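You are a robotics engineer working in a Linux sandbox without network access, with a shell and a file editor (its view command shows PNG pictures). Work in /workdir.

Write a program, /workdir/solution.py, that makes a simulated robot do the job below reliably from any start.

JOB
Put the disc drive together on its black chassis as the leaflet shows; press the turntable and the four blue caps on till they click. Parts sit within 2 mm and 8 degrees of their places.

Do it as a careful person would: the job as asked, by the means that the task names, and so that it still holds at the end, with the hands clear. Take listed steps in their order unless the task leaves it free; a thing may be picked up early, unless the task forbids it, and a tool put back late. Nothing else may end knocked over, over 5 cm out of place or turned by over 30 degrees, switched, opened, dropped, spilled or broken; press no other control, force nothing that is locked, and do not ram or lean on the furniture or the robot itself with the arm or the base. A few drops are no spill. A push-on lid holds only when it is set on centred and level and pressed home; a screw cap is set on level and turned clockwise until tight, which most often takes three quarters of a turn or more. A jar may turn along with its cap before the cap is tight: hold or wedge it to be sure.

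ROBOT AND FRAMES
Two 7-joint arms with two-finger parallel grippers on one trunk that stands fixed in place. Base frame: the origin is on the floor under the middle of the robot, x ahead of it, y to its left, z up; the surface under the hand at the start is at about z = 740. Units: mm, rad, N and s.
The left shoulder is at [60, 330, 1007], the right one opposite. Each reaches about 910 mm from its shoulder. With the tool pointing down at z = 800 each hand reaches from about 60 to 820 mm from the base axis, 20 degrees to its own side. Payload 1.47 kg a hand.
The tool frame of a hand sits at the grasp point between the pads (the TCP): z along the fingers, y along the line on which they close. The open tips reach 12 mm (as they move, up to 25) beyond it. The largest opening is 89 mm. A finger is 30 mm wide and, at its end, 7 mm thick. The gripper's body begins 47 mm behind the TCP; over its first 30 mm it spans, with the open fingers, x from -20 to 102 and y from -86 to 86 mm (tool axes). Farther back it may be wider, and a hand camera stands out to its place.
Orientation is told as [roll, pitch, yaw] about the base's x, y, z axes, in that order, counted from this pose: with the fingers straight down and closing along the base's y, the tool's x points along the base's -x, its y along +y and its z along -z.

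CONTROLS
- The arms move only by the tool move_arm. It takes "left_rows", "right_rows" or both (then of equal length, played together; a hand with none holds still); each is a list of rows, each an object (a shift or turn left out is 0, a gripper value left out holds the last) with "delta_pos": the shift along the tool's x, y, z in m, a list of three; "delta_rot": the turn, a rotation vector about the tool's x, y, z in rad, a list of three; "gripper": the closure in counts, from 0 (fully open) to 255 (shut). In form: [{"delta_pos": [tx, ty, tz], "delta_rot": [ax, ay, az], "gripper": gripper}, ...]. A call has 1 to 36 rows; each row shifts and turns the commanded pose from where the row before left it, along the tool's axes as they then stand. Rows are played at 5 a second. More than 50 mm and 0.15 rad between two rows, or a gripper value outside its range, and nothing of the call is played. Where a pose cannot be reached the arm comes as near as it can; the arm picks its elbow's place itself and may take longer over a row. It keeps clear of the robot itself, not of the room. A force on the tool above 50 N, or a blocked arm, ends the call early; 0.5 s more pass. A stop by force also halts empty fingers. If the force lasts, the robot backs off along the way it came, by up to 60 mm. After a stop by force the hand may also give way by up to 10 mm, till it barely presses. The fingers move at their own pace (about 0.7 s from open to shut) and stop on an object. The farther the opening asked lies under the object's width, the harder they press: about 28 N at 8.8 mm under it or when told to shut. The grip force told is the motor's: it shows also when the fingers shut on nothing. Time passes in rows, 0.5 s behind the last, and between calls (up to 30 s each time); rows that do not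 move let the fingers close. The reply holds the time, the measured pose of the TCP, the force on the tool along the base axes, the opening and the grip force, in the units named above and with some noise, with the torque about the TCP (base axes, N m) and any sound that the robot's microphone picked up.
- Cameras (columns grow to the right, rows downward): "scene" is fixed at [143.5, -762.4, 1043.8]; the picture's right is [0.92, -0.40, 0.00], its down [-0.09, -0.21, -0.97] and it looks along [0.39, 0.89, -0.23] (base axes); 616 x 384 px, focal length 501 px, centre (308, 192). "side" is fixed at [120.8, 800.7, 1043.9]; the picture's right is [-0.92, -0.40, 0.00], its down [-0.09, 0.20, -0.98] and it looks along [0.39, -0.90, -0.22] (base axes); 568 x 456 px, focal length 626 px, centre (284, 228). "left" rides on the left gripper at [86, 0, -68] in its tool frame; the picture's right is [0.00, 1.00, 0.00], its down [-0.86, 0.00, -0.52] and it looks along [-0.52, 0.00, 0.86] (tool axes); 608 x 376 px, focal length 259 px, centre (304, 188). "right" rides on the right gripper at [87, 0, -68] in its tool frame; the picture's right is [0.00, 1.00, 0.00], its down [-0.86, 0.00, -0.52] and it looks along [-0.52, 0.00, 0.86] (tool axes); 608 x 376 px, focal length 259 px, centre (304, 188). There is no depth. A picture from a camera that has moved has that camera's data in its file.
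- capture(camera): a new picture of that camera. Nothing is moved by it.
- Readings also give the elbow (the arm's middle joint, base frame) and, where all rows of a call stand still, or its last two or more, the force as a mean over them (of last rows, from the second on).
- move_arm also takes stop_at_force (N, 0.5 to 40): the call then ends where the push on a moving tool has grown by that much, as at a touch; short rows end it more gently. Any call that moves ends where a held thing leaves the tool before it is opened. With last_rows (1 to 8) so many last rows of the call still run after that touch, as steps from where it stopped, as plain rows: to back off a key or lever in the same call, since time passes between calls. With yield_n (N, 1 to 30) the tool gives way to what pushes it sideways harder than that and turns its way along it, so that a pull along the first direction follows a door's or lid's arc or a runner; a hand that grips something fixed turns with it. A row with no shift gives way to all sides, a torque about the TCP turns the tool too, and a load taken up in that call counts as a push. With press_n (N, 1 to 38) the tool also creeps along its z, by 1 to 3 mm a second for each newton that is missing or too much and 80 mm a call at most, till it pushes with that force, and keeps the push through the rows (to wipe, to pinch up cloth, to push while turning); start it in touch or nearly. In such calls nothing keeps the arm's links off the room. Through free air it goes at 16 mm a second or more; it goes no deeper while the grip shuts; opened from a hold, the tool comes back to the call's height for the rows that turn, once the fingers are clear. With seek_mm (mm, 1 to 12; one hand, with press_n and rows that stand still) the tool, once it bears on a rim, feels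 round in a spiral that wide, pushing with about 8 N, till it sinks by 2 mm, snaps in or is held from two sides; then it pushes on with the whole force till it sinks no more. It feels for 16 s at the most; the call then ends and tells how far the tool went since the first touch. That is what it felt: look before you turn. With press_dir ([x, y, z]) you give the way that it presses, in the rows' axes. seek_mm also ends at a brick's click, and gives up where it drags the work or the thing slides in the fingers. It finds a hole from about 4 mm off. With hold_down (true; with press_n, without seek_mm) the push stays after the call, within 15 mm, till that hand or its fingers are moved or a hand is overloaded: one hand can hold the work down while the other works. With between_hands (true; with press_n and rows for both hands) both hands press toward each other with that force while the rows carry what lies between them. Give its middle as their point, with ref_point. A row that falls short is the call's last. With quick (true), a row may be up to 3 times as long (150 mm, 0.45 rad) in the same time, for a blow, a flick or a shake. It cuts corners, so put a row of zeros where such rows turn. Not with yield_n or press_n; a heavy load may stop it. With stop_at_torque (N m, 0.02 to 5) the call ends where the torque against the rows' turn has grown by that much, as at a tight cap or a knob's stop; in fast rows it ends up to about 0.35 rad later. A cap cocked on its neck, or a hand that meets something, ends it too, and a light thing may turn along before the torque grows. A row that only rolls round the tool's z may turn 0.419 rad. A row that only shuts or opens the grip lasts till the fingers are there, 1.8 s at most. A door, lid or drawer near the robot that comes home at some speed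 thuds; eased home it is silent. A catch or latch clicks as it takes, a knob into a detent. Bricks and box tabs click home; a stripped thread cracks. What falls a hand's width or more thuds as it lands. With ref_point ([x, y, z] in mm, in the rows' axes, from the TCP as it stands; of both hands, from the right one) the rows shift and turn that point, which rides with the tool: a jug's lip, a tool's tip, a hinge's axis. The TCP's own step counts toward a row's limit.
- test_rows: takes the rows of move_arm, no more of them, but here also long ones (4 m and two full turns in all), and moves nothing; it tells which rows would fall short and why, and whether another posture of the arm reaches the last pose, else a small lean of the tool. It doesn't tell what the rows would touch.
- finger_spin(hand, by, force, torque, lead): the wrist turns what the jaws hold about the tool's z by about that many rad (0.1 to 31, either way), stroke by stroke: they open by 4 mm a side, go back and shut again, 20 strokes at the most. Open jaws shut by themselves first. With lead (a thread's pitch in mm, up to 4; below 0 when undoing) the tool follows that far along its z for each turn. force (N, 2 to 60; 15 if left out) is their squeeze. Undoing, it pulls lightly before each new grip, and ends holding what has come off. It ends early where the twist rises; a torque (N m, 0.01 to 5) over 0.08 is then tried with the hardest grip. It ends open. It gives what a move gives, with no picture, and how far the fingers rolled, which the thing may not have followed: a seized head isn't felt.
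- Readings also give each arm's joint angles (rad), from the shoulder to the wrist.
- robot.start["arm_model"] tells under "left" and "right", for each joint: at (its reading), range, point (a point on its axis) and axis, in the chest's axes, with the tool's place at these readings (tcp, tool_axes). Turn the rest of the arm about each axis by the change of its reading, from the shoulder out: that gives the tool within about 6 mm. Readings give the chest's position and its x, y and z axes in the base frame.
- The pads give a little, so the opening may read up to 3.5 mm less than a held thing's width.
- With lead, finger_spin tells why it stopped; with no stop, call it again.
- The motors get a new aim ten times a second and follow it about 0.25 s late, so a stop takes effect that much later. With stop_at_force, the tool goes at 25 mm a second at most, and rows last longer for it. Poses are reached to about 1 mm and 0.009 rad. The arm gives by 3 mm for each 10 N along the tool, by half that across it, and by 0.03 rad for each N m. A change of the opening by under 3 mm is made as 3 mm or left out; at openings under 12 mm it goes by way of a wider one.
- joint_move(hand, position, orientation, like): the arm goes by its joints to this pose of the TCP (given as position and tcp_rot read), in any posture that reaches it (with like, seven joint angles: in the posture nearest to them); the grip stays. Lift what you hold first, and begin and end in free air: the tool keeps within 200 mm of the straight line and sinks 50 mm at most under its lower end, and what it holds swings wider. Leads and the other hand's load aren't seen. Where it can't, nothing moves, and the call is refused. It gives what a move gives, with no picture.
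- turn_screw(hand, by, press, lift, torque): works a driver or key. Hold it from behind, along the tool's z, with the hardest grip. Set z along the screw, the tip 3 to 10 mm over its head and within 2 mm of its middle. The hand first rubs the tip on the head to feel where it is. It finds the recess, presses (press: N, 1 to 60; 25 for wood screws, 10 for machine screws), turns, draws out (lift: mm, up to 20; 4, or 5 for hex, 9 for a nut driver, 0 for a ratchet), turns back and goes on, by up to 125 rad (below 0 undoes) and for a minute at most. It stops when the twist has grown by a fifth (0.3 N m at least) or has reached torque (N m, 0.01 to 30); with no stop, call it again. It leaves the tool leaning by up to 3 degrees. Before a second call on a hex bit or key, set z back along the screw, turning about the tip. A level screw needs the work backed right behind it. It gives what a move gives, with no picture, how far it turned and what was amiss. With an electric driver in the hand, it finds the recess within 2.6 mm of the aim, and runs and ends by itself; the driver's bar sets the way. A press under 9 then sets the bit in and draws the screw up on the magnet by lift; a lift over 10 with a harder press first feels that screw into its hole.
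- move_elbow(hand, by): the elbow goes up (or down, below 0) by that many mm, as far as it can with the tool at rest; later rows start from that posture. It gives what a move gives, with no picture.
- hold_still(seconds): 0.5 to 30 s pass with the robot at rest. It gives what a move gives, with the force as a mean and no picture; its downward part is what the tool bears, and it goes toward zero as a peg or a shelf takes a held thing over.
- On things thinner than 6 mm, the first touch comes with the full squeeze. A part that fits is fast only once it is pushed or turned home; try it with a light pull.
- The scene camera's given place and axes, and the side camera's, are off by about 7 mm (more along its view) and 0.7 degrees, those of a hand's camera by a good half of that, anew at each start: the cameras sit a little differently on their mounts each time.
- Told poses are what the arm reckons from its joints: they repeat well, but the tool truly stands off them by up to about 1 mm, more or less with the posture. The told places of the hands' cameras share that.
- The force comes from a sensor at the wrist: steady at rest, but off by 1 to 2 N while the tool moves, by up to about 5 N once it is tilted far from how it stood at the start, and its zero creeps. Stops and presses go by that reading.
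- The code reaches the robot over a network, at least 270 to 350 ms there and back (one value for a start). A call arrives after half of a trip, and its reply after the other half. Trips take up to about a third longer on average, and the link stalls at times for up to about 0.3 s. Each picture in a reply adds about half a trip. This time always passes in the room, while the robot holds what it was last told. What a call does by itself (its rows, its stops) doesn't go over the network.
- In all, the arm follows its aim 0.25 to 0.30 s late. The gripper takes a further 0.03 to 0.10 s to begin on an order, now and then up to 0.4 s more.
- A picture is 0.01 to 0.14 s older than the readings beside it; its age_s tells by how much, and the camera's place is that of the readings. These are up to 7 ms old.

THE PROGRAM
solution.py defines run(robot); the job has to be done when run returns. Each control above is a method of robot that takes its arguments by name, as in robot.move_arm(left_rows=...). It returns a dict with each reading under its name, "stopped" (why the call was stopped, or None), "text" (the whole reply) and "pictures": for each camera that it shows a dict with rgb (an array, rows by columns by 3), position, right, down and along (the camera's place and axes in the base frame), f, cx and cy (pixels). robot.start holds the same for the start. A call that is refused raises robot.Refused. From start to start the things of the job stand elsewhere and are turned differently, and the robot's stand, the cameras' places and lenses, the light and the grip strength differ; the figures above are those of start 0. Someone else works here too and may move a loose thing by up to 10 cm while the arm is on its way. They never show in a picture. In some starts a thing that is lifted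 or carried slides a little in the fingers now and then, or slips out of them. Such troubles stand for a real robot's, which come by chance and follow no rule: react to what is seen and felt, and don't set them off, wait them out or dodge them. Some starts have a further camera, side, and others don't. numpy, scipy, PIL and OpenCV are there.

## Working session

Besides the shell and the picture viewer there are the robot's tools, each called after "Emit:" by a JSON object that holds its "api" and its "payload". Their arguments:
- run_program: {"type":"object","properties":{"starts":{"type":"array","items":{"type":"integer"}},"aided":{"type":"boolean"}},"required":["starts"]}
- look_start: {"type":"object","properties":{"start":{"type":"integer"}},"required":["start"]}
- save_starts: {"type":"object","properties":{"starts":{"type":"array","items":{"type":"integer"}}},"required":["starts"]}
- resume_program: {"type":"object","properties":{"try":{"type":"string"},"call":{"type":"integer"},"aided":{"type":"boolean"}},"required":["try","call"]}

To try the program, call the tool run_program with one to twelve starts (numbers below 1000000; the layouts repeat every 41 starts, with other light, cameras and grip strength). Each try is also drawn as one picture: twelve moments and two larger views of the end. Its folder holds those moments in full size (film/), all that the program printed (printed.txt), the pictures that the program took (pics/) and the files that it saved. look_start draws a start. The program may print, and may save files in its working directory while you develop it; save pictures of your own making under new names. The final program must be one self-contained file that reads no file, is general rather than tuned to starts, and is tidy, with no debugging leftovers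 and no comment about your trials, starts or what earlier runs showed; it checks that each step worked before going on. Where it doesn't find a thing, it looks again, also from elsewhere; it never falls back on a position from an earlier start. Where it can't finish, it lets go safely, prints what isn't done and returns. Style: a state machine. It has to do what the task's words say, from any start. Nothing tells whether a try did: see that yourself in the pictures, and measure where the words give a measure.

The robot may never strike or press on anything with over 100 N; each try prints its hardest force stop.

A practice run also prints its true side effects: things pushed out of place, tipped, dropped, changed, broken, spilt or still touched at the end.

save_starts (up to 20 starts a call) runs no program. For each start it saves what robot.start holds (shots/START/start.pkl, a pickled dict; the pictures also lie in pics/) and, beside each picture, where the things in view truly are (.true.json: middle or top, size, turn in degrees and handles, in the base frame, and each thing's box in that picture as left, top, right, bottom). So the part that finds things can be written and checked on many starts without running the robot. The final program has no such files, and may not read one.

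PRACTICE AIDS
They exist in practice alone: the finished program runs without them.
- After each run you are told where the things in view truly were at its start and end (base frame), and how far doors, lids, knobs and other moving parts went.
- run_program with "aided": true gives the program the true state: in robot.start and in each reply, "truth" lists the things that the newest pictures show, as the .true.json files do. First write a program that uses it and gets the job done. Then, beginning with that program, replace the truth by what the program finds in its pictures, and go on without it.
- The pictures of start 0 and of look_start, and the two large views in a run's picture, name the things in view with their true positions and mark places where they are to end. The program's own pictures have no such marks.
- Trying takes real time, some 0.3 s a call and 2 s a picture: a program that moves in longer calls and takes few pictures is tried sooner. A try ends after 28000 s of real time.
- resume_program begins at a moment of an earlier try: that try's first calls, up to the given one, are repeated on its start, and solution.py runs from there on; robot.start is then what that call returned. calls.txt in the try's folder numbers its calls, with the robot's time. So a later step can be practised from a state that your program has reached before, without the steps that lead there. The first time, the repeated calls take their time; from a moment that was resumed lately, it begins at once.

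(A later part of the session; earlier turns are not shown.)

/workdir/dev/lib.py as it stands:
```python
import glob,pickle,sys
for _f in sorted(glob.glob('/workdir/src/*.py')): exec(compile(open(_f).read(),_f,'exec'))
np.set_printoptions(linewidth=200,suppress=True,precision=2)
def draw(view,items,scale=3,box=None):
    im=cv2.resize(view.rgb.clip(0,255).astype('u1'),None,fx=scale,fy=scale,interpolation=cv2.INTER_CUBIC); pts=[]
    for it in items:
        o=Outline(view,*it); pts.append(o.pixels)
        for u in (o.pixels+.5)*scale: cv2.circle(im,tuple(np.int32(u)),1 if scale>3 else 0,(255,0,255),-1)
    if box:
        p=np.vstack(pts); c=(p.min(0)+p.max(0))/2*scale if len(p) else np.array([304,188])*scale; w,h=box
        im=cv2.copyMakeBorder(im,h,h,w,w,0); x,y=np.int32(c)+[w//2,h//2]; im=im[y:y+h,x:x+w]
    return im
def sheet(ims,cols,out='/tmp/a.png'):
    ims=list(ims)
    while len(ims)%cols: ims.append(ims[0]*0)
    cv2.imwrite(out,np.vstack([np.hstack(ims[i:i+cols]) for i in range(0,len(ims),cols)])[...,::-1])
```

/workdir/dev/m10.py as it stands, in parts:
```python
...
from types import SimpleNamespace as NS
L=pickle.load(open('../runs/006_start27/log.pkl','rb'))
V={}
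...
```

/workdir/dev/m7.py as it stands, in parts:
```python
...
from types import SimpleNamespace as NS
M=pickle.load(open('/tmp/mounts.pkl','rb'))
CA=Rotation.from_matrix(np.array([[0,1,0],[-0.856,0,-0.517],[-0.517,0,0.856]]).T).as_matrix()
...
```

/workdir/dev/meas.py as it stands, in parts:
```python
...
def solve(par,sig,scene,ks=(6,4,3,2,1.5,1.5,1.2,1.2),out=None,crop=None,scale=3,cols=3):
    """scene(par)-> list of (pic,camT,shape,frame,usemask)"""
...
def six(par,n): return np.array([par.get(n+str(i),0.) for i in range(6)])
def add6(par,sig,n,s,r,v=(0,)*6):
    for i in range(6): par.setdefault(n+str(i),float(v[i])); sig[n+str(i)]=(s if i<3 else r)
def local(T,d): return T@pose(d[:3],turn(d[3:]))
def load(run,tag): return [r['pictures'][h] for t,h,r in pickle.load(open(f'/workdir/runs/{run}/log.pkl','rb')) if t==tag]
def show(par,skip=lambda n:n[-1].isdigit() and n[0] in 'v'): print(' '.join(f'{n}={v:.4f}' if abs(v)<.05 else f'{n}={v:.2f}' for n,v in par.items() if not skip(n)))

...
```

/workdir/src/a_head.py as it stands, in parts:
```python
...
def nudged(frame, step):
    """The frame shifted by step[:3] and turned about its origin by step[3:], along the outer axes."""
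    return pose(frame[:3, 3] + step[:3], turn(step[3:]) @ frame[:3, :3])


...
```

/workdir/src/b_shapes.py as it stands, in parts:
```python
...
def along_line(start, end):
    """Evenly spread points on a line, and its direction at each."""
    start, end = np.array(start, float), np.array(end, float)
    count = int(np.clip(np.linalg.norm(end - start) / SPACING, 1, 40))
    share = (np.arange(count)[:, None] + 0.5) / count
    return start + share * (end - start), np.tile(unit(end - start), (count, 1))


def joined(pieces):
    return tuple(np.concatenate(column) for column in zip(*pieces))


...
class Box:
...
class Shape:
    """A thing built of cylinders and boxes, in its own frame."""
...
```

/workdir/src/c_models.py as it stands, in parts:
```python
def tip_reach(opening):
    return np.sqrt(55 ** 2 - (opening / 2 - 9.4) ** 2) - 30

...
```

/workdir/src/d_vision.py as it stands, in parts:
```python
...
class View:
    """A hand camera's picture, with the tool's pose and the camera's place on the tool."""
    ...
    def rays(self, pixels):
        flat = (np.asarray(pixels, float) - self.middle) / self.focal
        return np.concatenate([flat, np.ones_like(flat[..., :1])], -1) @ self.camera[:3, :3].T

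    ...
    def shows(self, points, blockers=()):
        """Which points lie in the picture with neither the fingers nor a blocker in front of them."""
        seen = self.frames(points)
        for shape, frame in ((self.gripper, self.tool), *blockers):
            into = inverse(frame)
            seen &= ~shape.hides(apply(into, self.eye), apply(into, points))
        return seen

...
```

View /tmp/a.png

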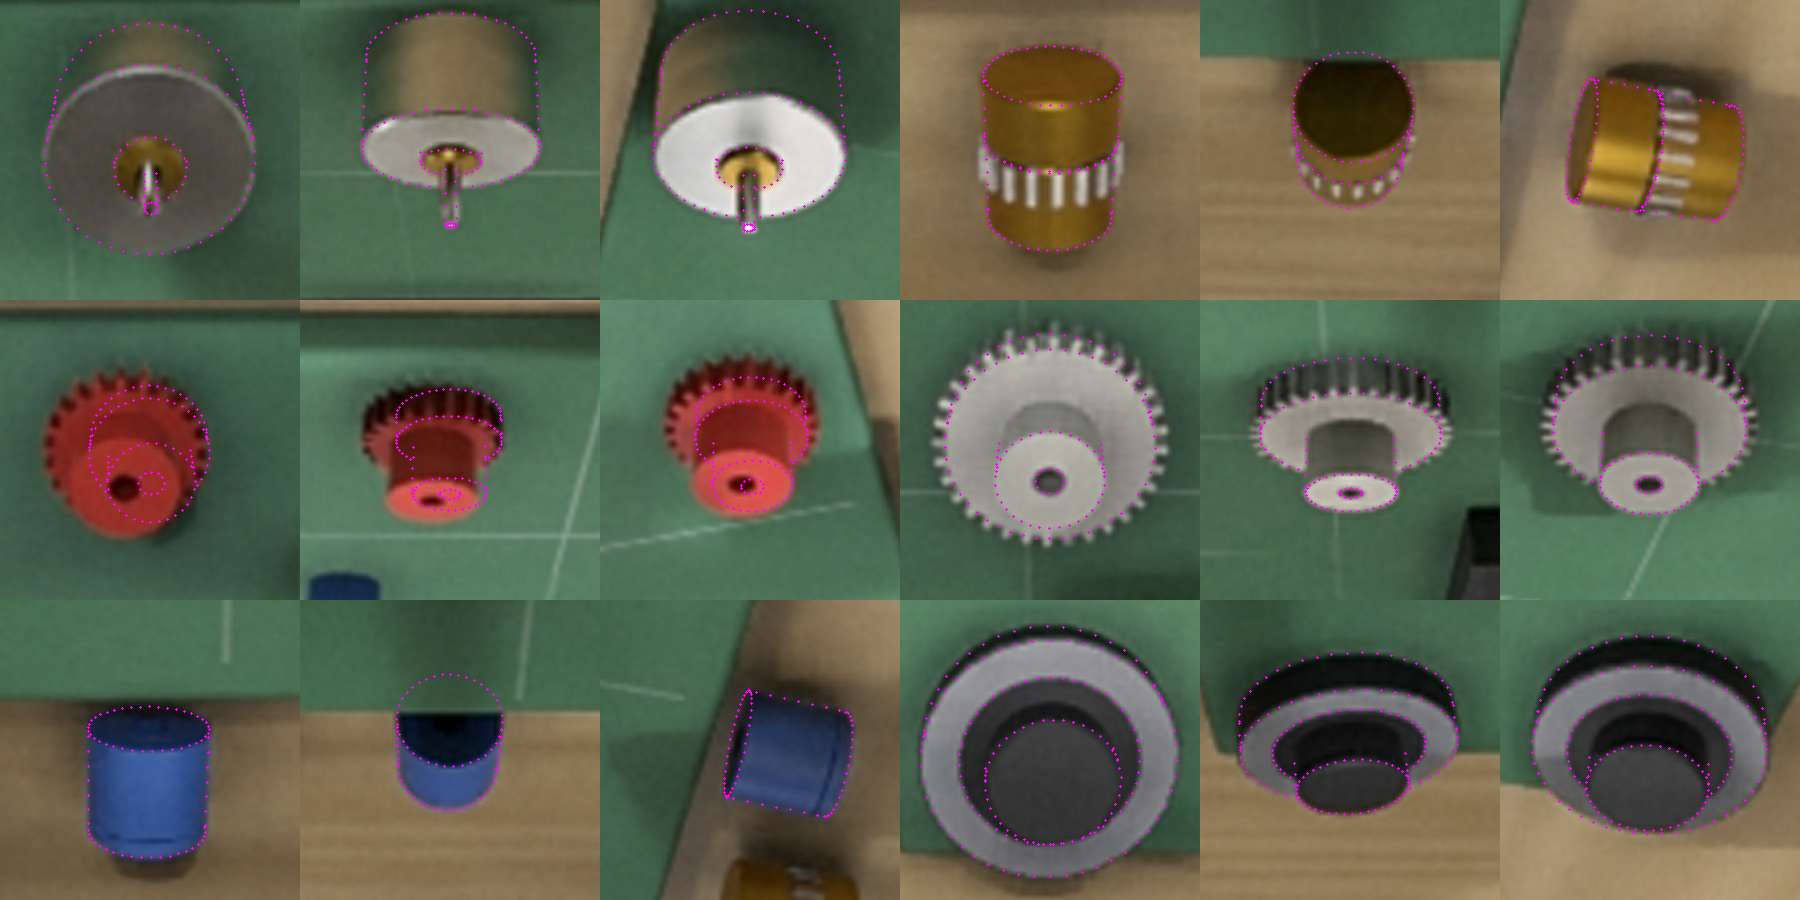

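```bash
cd /workdir/dev && cat > m11.py <<'E'
from meas import *
from types import SimpleNamespace as NS
M=pickle.load(open('/tmp/mounts.pkl','rb'))
par=dict(z=10.3,t1=52.6,t2=52.6,d1=10.3,d2=10.3,h1=45,h2=45);sig={k:1 for k in par}; V=[]
for i,(run,hand) in enumerate(M):
    add6(par,sig,f'v{i}_',.15,.0015); sig[f'v{i}_5']=.004;sig[f'v{i}_1']=.5
    v=[r['pictures'][h] for t,h,r in pickle.load(open('../runs/'+run+'/log.pkl','rb')) if h==hand and t=='fingers'][0]
    V.append((v,i,M[run,hand]))
class Lines:
    def __init__(s,L): s.l=joined([along_line(*l) for l in L]); s.top=s.bottom=0
    def edges(s,eye): return s.l
    def bounds(s): return np.zeros(3),np.ones(3)
def fingers(p):
    p=NS(**p); L=[]
    for s in(-1,1):
        L+=[((15,s*47.5,p.z),(15,s*51.3,p.z)),((15,s*p.t1,9),(15,s*p.t2,-3)),((12,s*45,p.d1),(-12,s*45,p.d2)),((-15,s*p.h1,5),(-15,s*p.h2,-24))]
    return Shape(Lines(L))
def scene(p): return [(v,nudged(m,six(p,f'v{i}_')),fingers(p),np.eye(4),0) for v,i,m in V]
par=solve(par,sig,scene,ks=(5,4,3,2,1.5,1.2,1.2)); show(par)
print(np.round([six(par,f'v{i}_')*[1,1,1,1e3,1e3,1e3] for i in range(6)],1))
E
python m11.py
cat > m12.py <<'E'
from lib import *
M=pickle.load(open('/tmp/mounts.pkl','rb'))
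def gripper_outline(opening):
    tip, half = tip_reach(opening), opening / 2
    return Shape(*[Box(length, thickness, tip - far, tip - near, at=(0, side * (half + inner + thickness / 2)))
                   for side in (-1, 1)
                   for length, inner, thickness, near, far in ((31, -0.1, 8.3, 0.7, 60), (26, 3, 11, 15, 60), (38, 3, 24, 38, 80))])
ims=[]
for t,h,r in pickle.load(open('../runs/007_start4/log.pkl','rb')):
    if t=='fingers' and h=='left':
        p=r['pictures'][h]; v=View(p,p['reading'][h+'_position'],p['reading'][h+'_grip_width'],M['007_start4',h])
        uv=np.stack(np.meshgrid(np.arange(608),np.arange(376)),-1).reshape(-1,2)
        m=v.shows(v.eye+v.rays(uv)*300).reshape(376,608)
        im=cv2.resize((255*(v.rgb/255)**.6).astype('u1'),None,fx=2,fy=2); m=cv2.resize(m.astype('u1'),None,fx=2,fy=2); im[cv2.morphologyEx(m,cv2.MORPH_GRADIENT,np.ones((2,2)))>0]=(255,0,255); ims.append(im[400:])
sheet(ims,1)
for s in (0,1,2,3,26,38):
    S=pickle.load(open(f'../shots/{s}/start.pkl','rb')); print(S['chest position'],S['left_position'],S['right_position'],list(S['pictures']))
print([(j['range']) for j in S['arm_model']['left']['joints']] if 'joints' in S['arm_model']['left'] else S['arm_model']['left'])
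print([k for k in S])
E
python m12.py
```

```text
n 486 mad 0.115
z=9.34 t1=52.18 t2=52.24 d1=10.04 d2=10.02 h1=44.81 h2=44.78
[[-0.1 -0.1  0.2 -0.1  1.3  0.6]
 [ 0.1 -0.  -0.1  0.5  0.  -0.1]
 [-0.1 -0.5  0.1  1.1  0.3  0.2]
 [ 0.2  0.2 -0.3 -1.2 -1.   3.1]
 [-0.1 -0.2  0.2  0.2  0.9 -0.9]
 [ 0.   0.  -0.1 -0.5 -0.9  2.8]]
[-0.0, -0.1, 1007.2] [452.0, 101.5, 1031.6] [395.7, -240.5, 1064.0] ['scene', 'right', 'left', 'side']
[0.1, 0.2, 1007.2] [449.4, 112.6, 983.1] [413.1, -207.8, 1072.8] ['scene', 'right', 'left', 'side']
[-0.0, -0.0, 1007.1] [379.0, 98.6, 1064.2] [386.2, -255.6, 1091.7] ['scene', 'right', 'left', 'side']
[0.1, 0.2, 1006.9] [451.0, 104.6, 1021.4] [388.6, -251.7, 1066.6] ['scene', 'right', 'left', 'side']
[-0.1, 0.2, 1007.1] [442.4, 134.7, 1043.9] [410.6, -213.9, 1076.1] ['scene', 'right', 'left', 'side']
[0.2, -0.1, 1007.2] [458.5, 61.2, 982.6] [451.9, -380.0, 1038.7] ['scene', 'right', 'left', 'side']
{'at': [0.49986, 0.0267, 0.09425, 1.96489, -0.00192, 1.15017, -2.54644], 'range': [[-3.05433, 3.05433], [-2.02458, 2.05949], [-3.05433, 3.05433], [-0.05236, 3.15905], [-3.05433, 3.05433], [-1.65806, 3.10669], [-3.05433, 3.05433]], 'point': [[60.0, 330.0, 0.0], [60.0, 330.0, 0.0], [66.9, 326.3, 292.9], [110.3, 296.9, 291.5], [395.5, 104.0, 222.4], [395.5, 104.0, 222.4], [458.4, 61.3, 125.4]], 'axis': [[0.0, 0.0, -1.0], [0.4793, 0.8776, 0.0], [-0.0234, 0.0128, -0.9996], [0.5598, 0.8286, -0.0025], [-0.7558, 0.5118, 0.4083], [0.5604, 0.8282, -0.0008], [0.0004, 0.0007, 1.0]], 'slides': [False, False, False, False, False, False, False], 'tcp': [458.4, 61.2, -24.4], 'tool_axes': [[-1.0, -0.0003, 0.0004], [-0.0003, 1.0, -0.0007], [-0.0004, -0.0007, -1.0]]}
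['stopped', 'text', 'clock', 'left_position', 'left_tcp_rot', 'left_wrist_force', 'left_torque', 'left_grip_width', 'left_grip_force', 'left_joint angles', 'left_elbow', 'right_position', 'right_tcp_rot', 'right_wrist_force', 'right_torque', 'right_grip_width', 'right_grip_force', 'right_joint angles', 'right_elbow', 'chest position', 'chest axes', 'pictures', 'arm_model']
```

View /tmp/a.png

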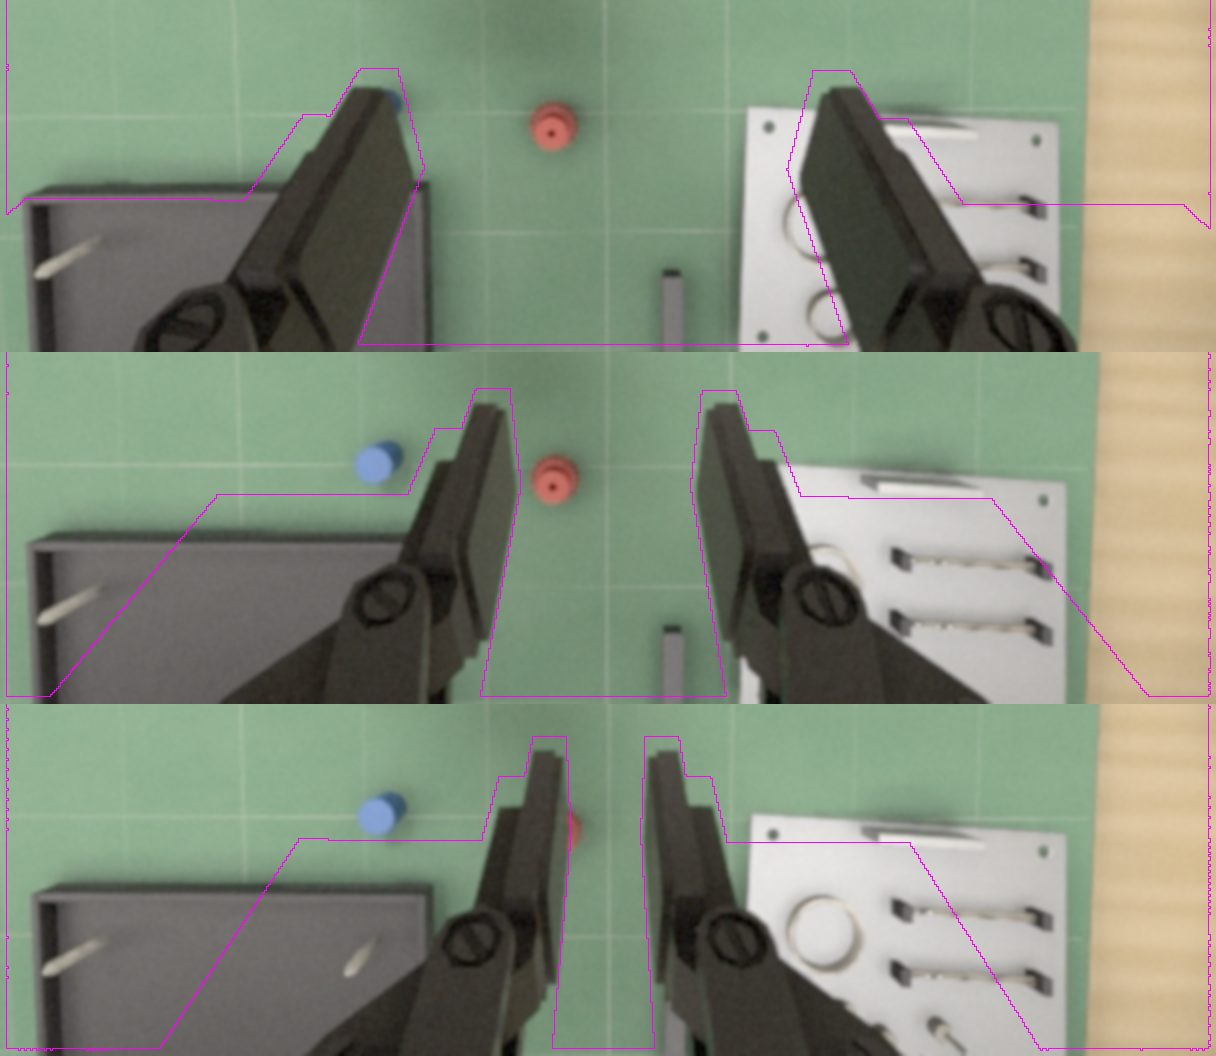

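```bash
cd /workdir/dev && cat > m13.py <<'E'
from lib import *
import json
ims=[]
for s in (0,3,10,21,27,38):
    S=pickle.load(open(f'../shots/{s}/start.pkl','rb')); ims.append(S['pictures']['scene']['rgb'])
sheet(ims,3)
E
python m13.py; ls ../shots/0/pics; python -c "
import json;d=json.load(open('/workdir/shots/0/pics/000_scene.true.json'));print(d if not isinstance(d,list) else d[:2])" | cut -c1-900
```

```text
000_left.json
000_left.png
000_left.true.json
000_right.json
000_right.png
000_right.true.json
000_scene.json
000_scene.png
000_scene.true.json
000_side.json
000_side.png
000_side.true.json
{'time_s': 0.0, 'things': [{'name': 'rubber damper', 'centre': [372.0, 130.0, 746.0], 'size': [15.0, 15.0, 12.0], 'yaw': 145.0, 'tilt': 0, 'foot_top_z': [740.0, 752.0], 'box': [225, 233, 233, 241]}, {'name': 'rubber damper', 'centre': [481.0, 90.0, 754.0], 'size': [15.0, 15.0, 12.0], 'yaw': -81.0, 'tilt': 0, 'foot_top_z': [748.0, 760.0], 'box': [287, 228, 295, 236]}, {'name': 'rubber damper', 'centre': [450.0, -6.0, 754.0], 'size': [15.0, 15.0, 12.0], 'yaw': 138.0, 'tilt': 0, 'foot_top_z': [748.0, 760.0], 'box': [291, 245, 300, 255]}, {'name': 'rubber damper', 'centre': [432.0, -47.0, 754.0], 'size': [15.0, 15.0, 12.0], 'yaw': 73.0, 'tilt': 0, 'foot_top_z': [748.0, 760.0], 'box': [290, 255, 299, 265]}, {'name': 'steel deck', 'centre': [475.0, 320.0, 758.0], 'size': [128.0, 98.0, 20.0], 'yaw': 99.0, 'tilt': 0, 'foot_top_z': [748.0, 768.0], 'box': [221, 195, 284, 216]}, {'name': 'spindle m
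```

View /tmp/a.png

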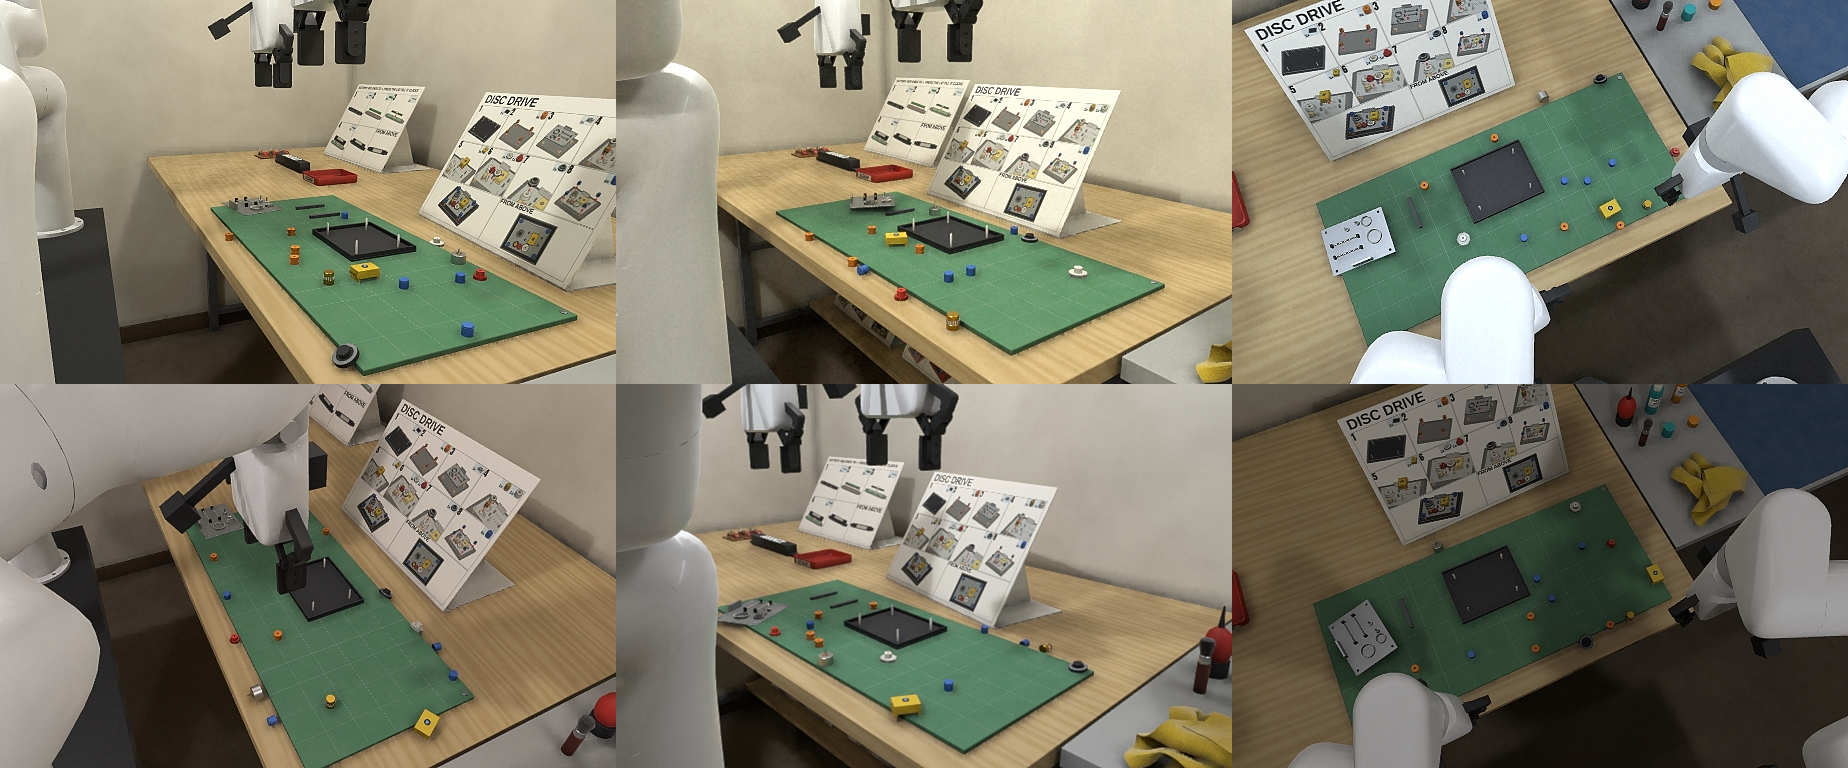

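```bash
cd /workdir/dev && cat >> lib.py <<'E'
import json
def truth_of(s):
    seen={}
    for f in glob.glob(f'/workdir/shots/{s}/pics/*.true.json'):
        for t in json.load(open(f))['things']: seen[t['name'],tuple(t['centre'])]=t
    return list(seen.values())
def board_of(s):
    for t in truth_of(s):
        if 'board' in t['name']: return np.array(t['centre'][:2])
    for t in truth_of(s):
        if 'chassis' in t['name']: return np.array(t['centre'][:2])-[40,0]
def raw_proj(p,P):
    q=(np.asarray(P,float)-p['position'])@np.array([p['right'],p['down'],p['along']]).T
    return (q[...,:2]/np.maximum(q[...,2:],1)*p['f']+[p['cx']-.5,p['cy']-.5]).astype('f4')
E
cat > m14.py <<'E'
from lib import *
ims=[]
for s in range(41):
    S=pickle.load(open(f'../shots/{s}/start.pkl','rb')); b=board_of(s)
    p=S['pictures']['scene']
    xs,ys=np.meshgrid(np.arange(290,140,-2.)+b[0],np.arange(300,-300,-2.)+b[1],indexing='ij')
    uv=raw_proj(p,np.dstack([xs,ys,0*xs+740])); im=cv2.remap(p['rgb'],uv[...,0],uv[...,1],1)
    for x in(175,200,225): im[(290-x)//2,::3]=(255,0,0)
    for y in(-200,0,200): im[::3,(300-y)//2]=(255,0,0)
    cv2.putText(im,f'{s} {b}',(2,10),0,.4,(0,0,255)); ims.append(im)
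sheet(ims,5)
E
python m14.py
```

```text
Traceback (most recent call last):
  File "/workdir/dev/m14.py", line 6, in <module>
    xs,ys=np.meshgrid(np.arange(290,140,-2.)+b[0],np.arange(300,-300,-2.)+b[1],indexing='ij')
                                             ~^^^
TypeError: 'NoneType' object is not subscriptable
```

View /tmp/a.png

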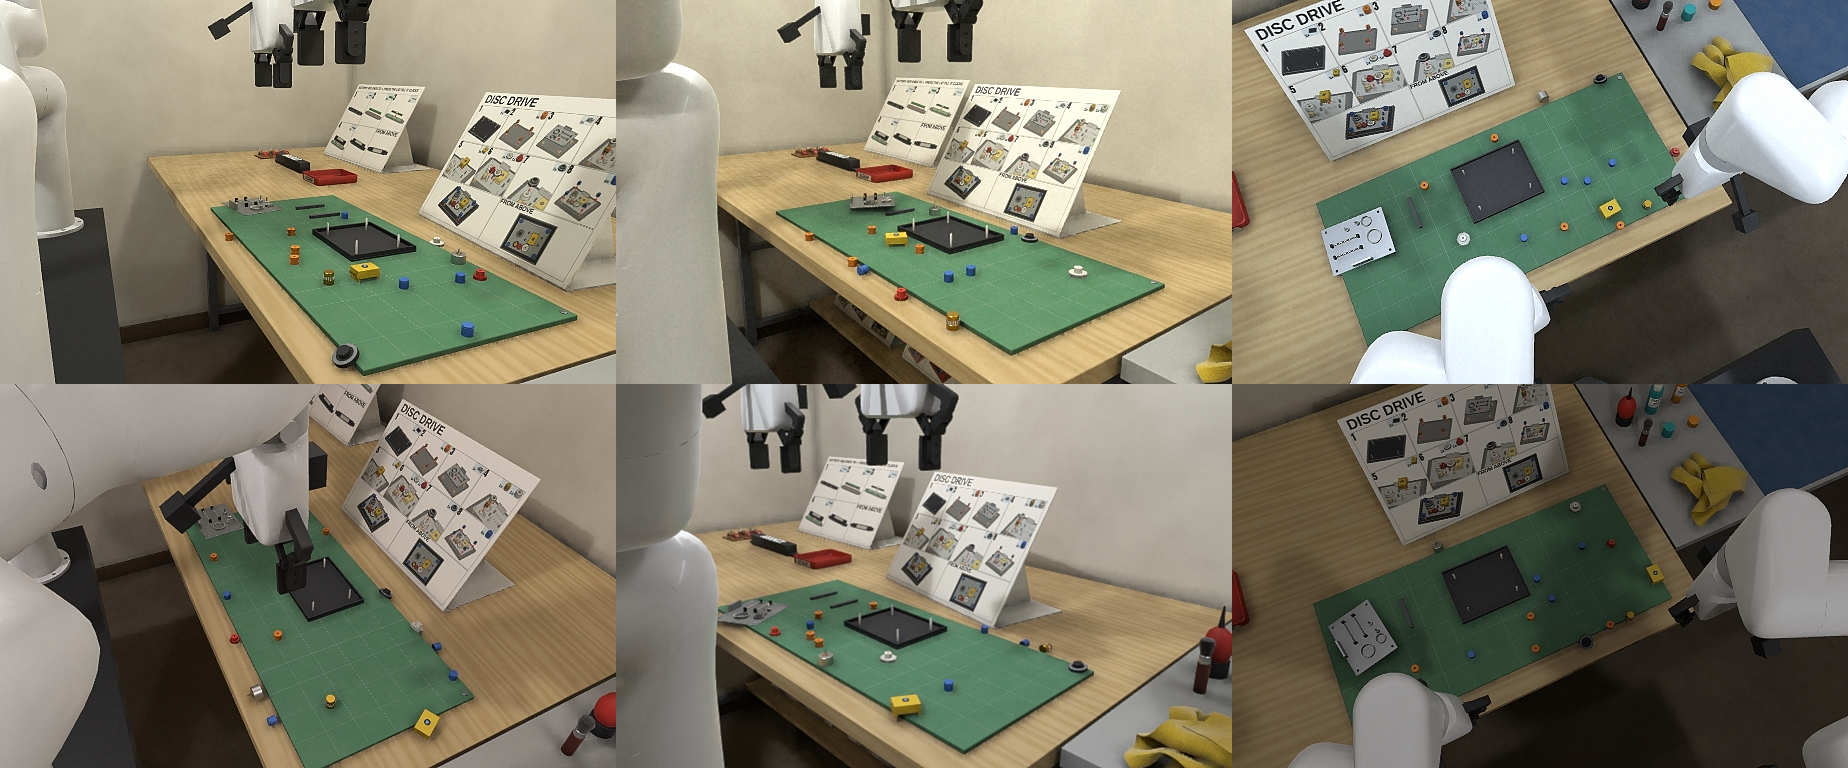

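```bash
cd /workdir/dev && cat > m15.py <<'E'
from lib import *
def chroma(rgb):
    l=np.log(np.asarray(rgb,'f4')+6); return np.stack([l[...,0]-l[...,1],l[...,2]-l[...,1]],-1)
data={};greens=[]
for s in range(41):
    S=pickle.load(open(f'../shots/{s}/start.pkl','rb'))
    for c in('left','right'):
        p=S['pictures'][c]; rgb=cv2.GaussianBlur(p['rgb'].astype('f4'),(0,0),.6); ch=chroma(rgb)
        g=(ch[...,0]<-.2)&(ch[...,1]<-.05)&(rgb[...,1]>40)
        ref=np.median(rgb[g],0); greens.append(np.r_[ref,chroma(ref),g.mean()])
        bal=rgb*np.array([78,128,92])/ref
        data.setdefault('green',[]).append(bal[g][::400])
        for t in json.load(open(f'../shots/{s}/pics/000_{c}.true.json'))['things']:
            if t['tilt']>8 or 'board' in t['name']: continue
            x0,y0,x1,y1=t['box']
            if x1-x0<9 or x0<2 or x1>605 or y0<2 or y1>232: continue
            x,y=(x0+x1)//2,(y0+y1)//2; r=max(2,(x1-x0)//5)
            q=bal[y-r:y+r+1,x-r:x+r+1].reshape(-1,3); data.setdefault(t['name'],[]).append(q[::max(1,len(q)//12)])
        b=board_of(s)
        if b is not None:
            uv=raw_proj(p,np.c_[np.full(20,b[0]-180),np.linspace(-300,300,20)+b[1],np.full(20,740)]).astype(int); uv=uv[(uv>0).all(1)&(uv<[607,232]).all(1)]
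            data.setdefault('wood',[]).append(bal[uv[:,1],uv[:,0]])
G=np.array(greens); print(np.percentile(G,[0,5,50,95,100],axis=0))
im=np.full((1000,1500,3),255,'u1')
cols={'green':(0,160,0),'wood':(150,100,50),'rubber damper':(255,120,0),'retaining cap':(0,0,255),'small gear':(255,0,0),'laser sled':(220,220,0),'feed motor':(255,0,255),'large gear':(0,220,220),'turntable':(0,0,0),'spindle motor':(120,0,160),'steel deck':(160,160,160),'drive chassis':(80,80,80)}
for n,v in data.items():
    v=np.vstack(v); ch=chroma(v); print(n,len(v),np.median(v,0),np.percentile(ch[:,0],[10,50,90]),np.percentile(ch[:,1],[10,50,90]),np.percentile(v.max(1),[10,50,90]))
    for a,b in ch: cv2.circle(im,(int(450+a*500),int(300-b*300)),1,cols[n],-1)
for a in np.arange(-1,2.1,.5): im[::4,min(1499,max(0,int(450+a*500)))]=0
for b in np.arange(-2,1,.5): im[int(300-b*300),::4]=0
sheet([im],1)
E
python m15.py
```

```text
Traceback (most recent call last):
  File "/workdir/dev/m15.py", line 15, in <module>
    x0,y0,x1,y1=t['box']
                ~^^^^^^^
KeyError: 'box'
```

View /tmp/a.png

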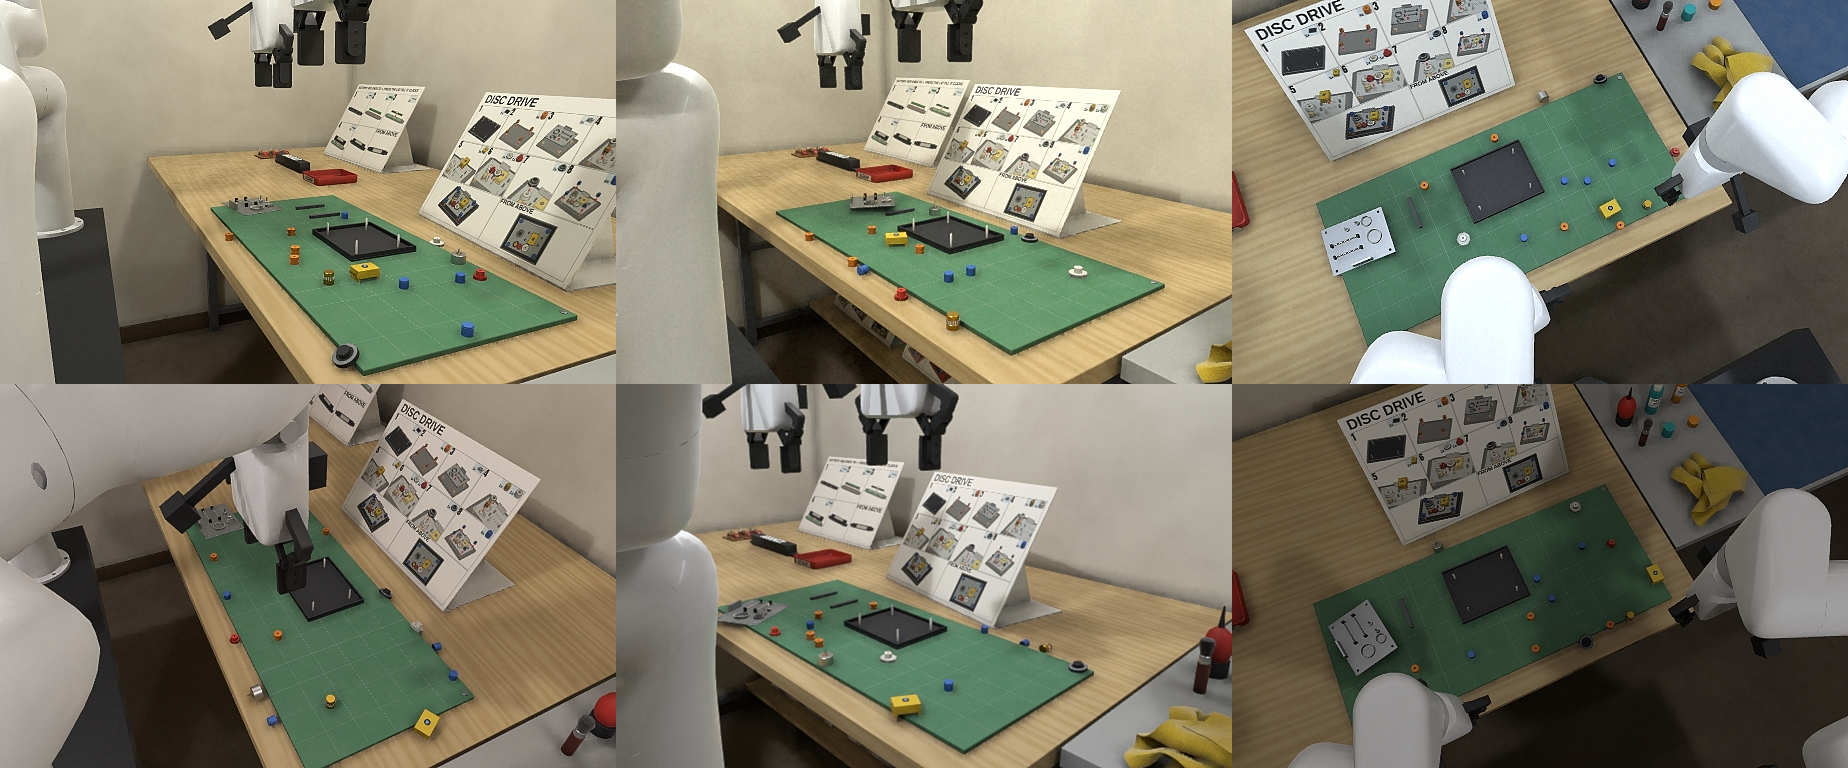

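```bash
cd /workdir/dev && sed -i "s/if t\['tilt'\]>8 or/if 'box' not in t or t['tilt']>8 or/" m15.py && rm /tmp/a.png; python m15.py
```

```text
Traceback (most recent call last):
  File "/workdir/dev/m15.py", line 14, in <module>
    if 'box' not in t or t['tilt']>8 or 'board' in t['name']: continue
                         ~^^^^^^^^
KeyError: 'tilt'
```

View /tmp/a.png

```text
The path /tmp/a.png does not exist. Please provide a valid path.
```

```bash
cd /workdir/dev && sed -i "s/t\['tilt'\]>8/t.get('tilt',0)>8/" m15.py && python m15.py
```

```text
[[ 63.17  93.36  68.64  -0.48  -0.38   0.14]
 [ 73.38 107.31  79.57  -0.4   -0.35   0.15]
 [ 91.26 129.67  94.77  -0.34  -0.29   0.23]
 [111.35 158.92 116.41  -0.3   -0.24   0.36]
 [143.84 204.8  153.05  -0.29  -0.22   0.39]]
green 11293 [ 77.88 127.8   91.86] [-0.49 -0.46 -0.43] [-0.33 -0.31 -0.29] [104.31 127.8  139.09]
rubber damper 2678 [165.44 114.34  46.36] [0.28 0.37 0.5 ] [-1.25 -0.85 -0.72] [104.49 165.44 198.23]
steel deck 247 [143.77 164.57 157.02] [-0.14 -0.12 -0.1 ] [-0.09 -0.05 -0.03] [116.84 164.57 199.79]
feed motor 608 [134.53 123.71  52.31] [-0.13  0.02  0.13] [-1.12 -0.83 -0.37] [ 69.7  136.48 212.06]
laser sled 406 [176.97 179.55  70.86] [-0.14  0.01  0.05] [-1.1  -0.89 -0.25] [110.92 181.18 199.63]
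retaining cap 2471 [ 68.64 112.95 170.25] [-0.58 -0.47 -0.39] [0.33 0.4  0.45] [ 92.29 170.29 189.51]
wood 1110 [166.76 163.21 115.21] [-0.    0.02  0.04] [-0.37 -0.33 -0.3 ] [142.62 167.35 181.51]
small gear 681 [130.7   52.53  42.73] [0.63 0.83 1.16] [-0.32 -0.19 -0.13] [ 92.96 130.7  179.65]
turntable 489 [54.29 61.   58.51] [-0.13 -0.11 -0.08] [-0.06 -0.04 -0.02] [30.96 61.   72.99]
large gear 695 [163.92 183.03 166.38] [-0.12 -0.1  -0.08] [-0.13 -0.1  -0.08] [129.05 183.03 223.42]
spindle motor 494 [173.27 188.13 161.56] [-0.16 -0.1   0.02] [-0.38 -0.11 -0.04] [113.12 188.66 239.31]
drive chassis 78 [56.38 63.25 60.7 ] [-0.13 -0.11 -0.09] [-0.07 -0.04 -0.02] [58.98 63.25 75.39]
yellow duster 13 [161.43 150.72  51.57] [0.04 0.05 0.07] [-1.05 -0.98 -0.66] [102.76 161.43 166.9 ]Traceback (most recent call last):
  File "/workdir/dev/m15.py", line 28, in <module>
    for a,b in ch: cv2.circle(im,(int(450+a*500),int(300-b*300)),1,cols[n],-1)
                                                                   ~~~~^^^
KeyError: 'yellow duster'
```

View /tmp/a.png

```text
The path /tmp/a.png does not exist. Please provide a valid path.
```

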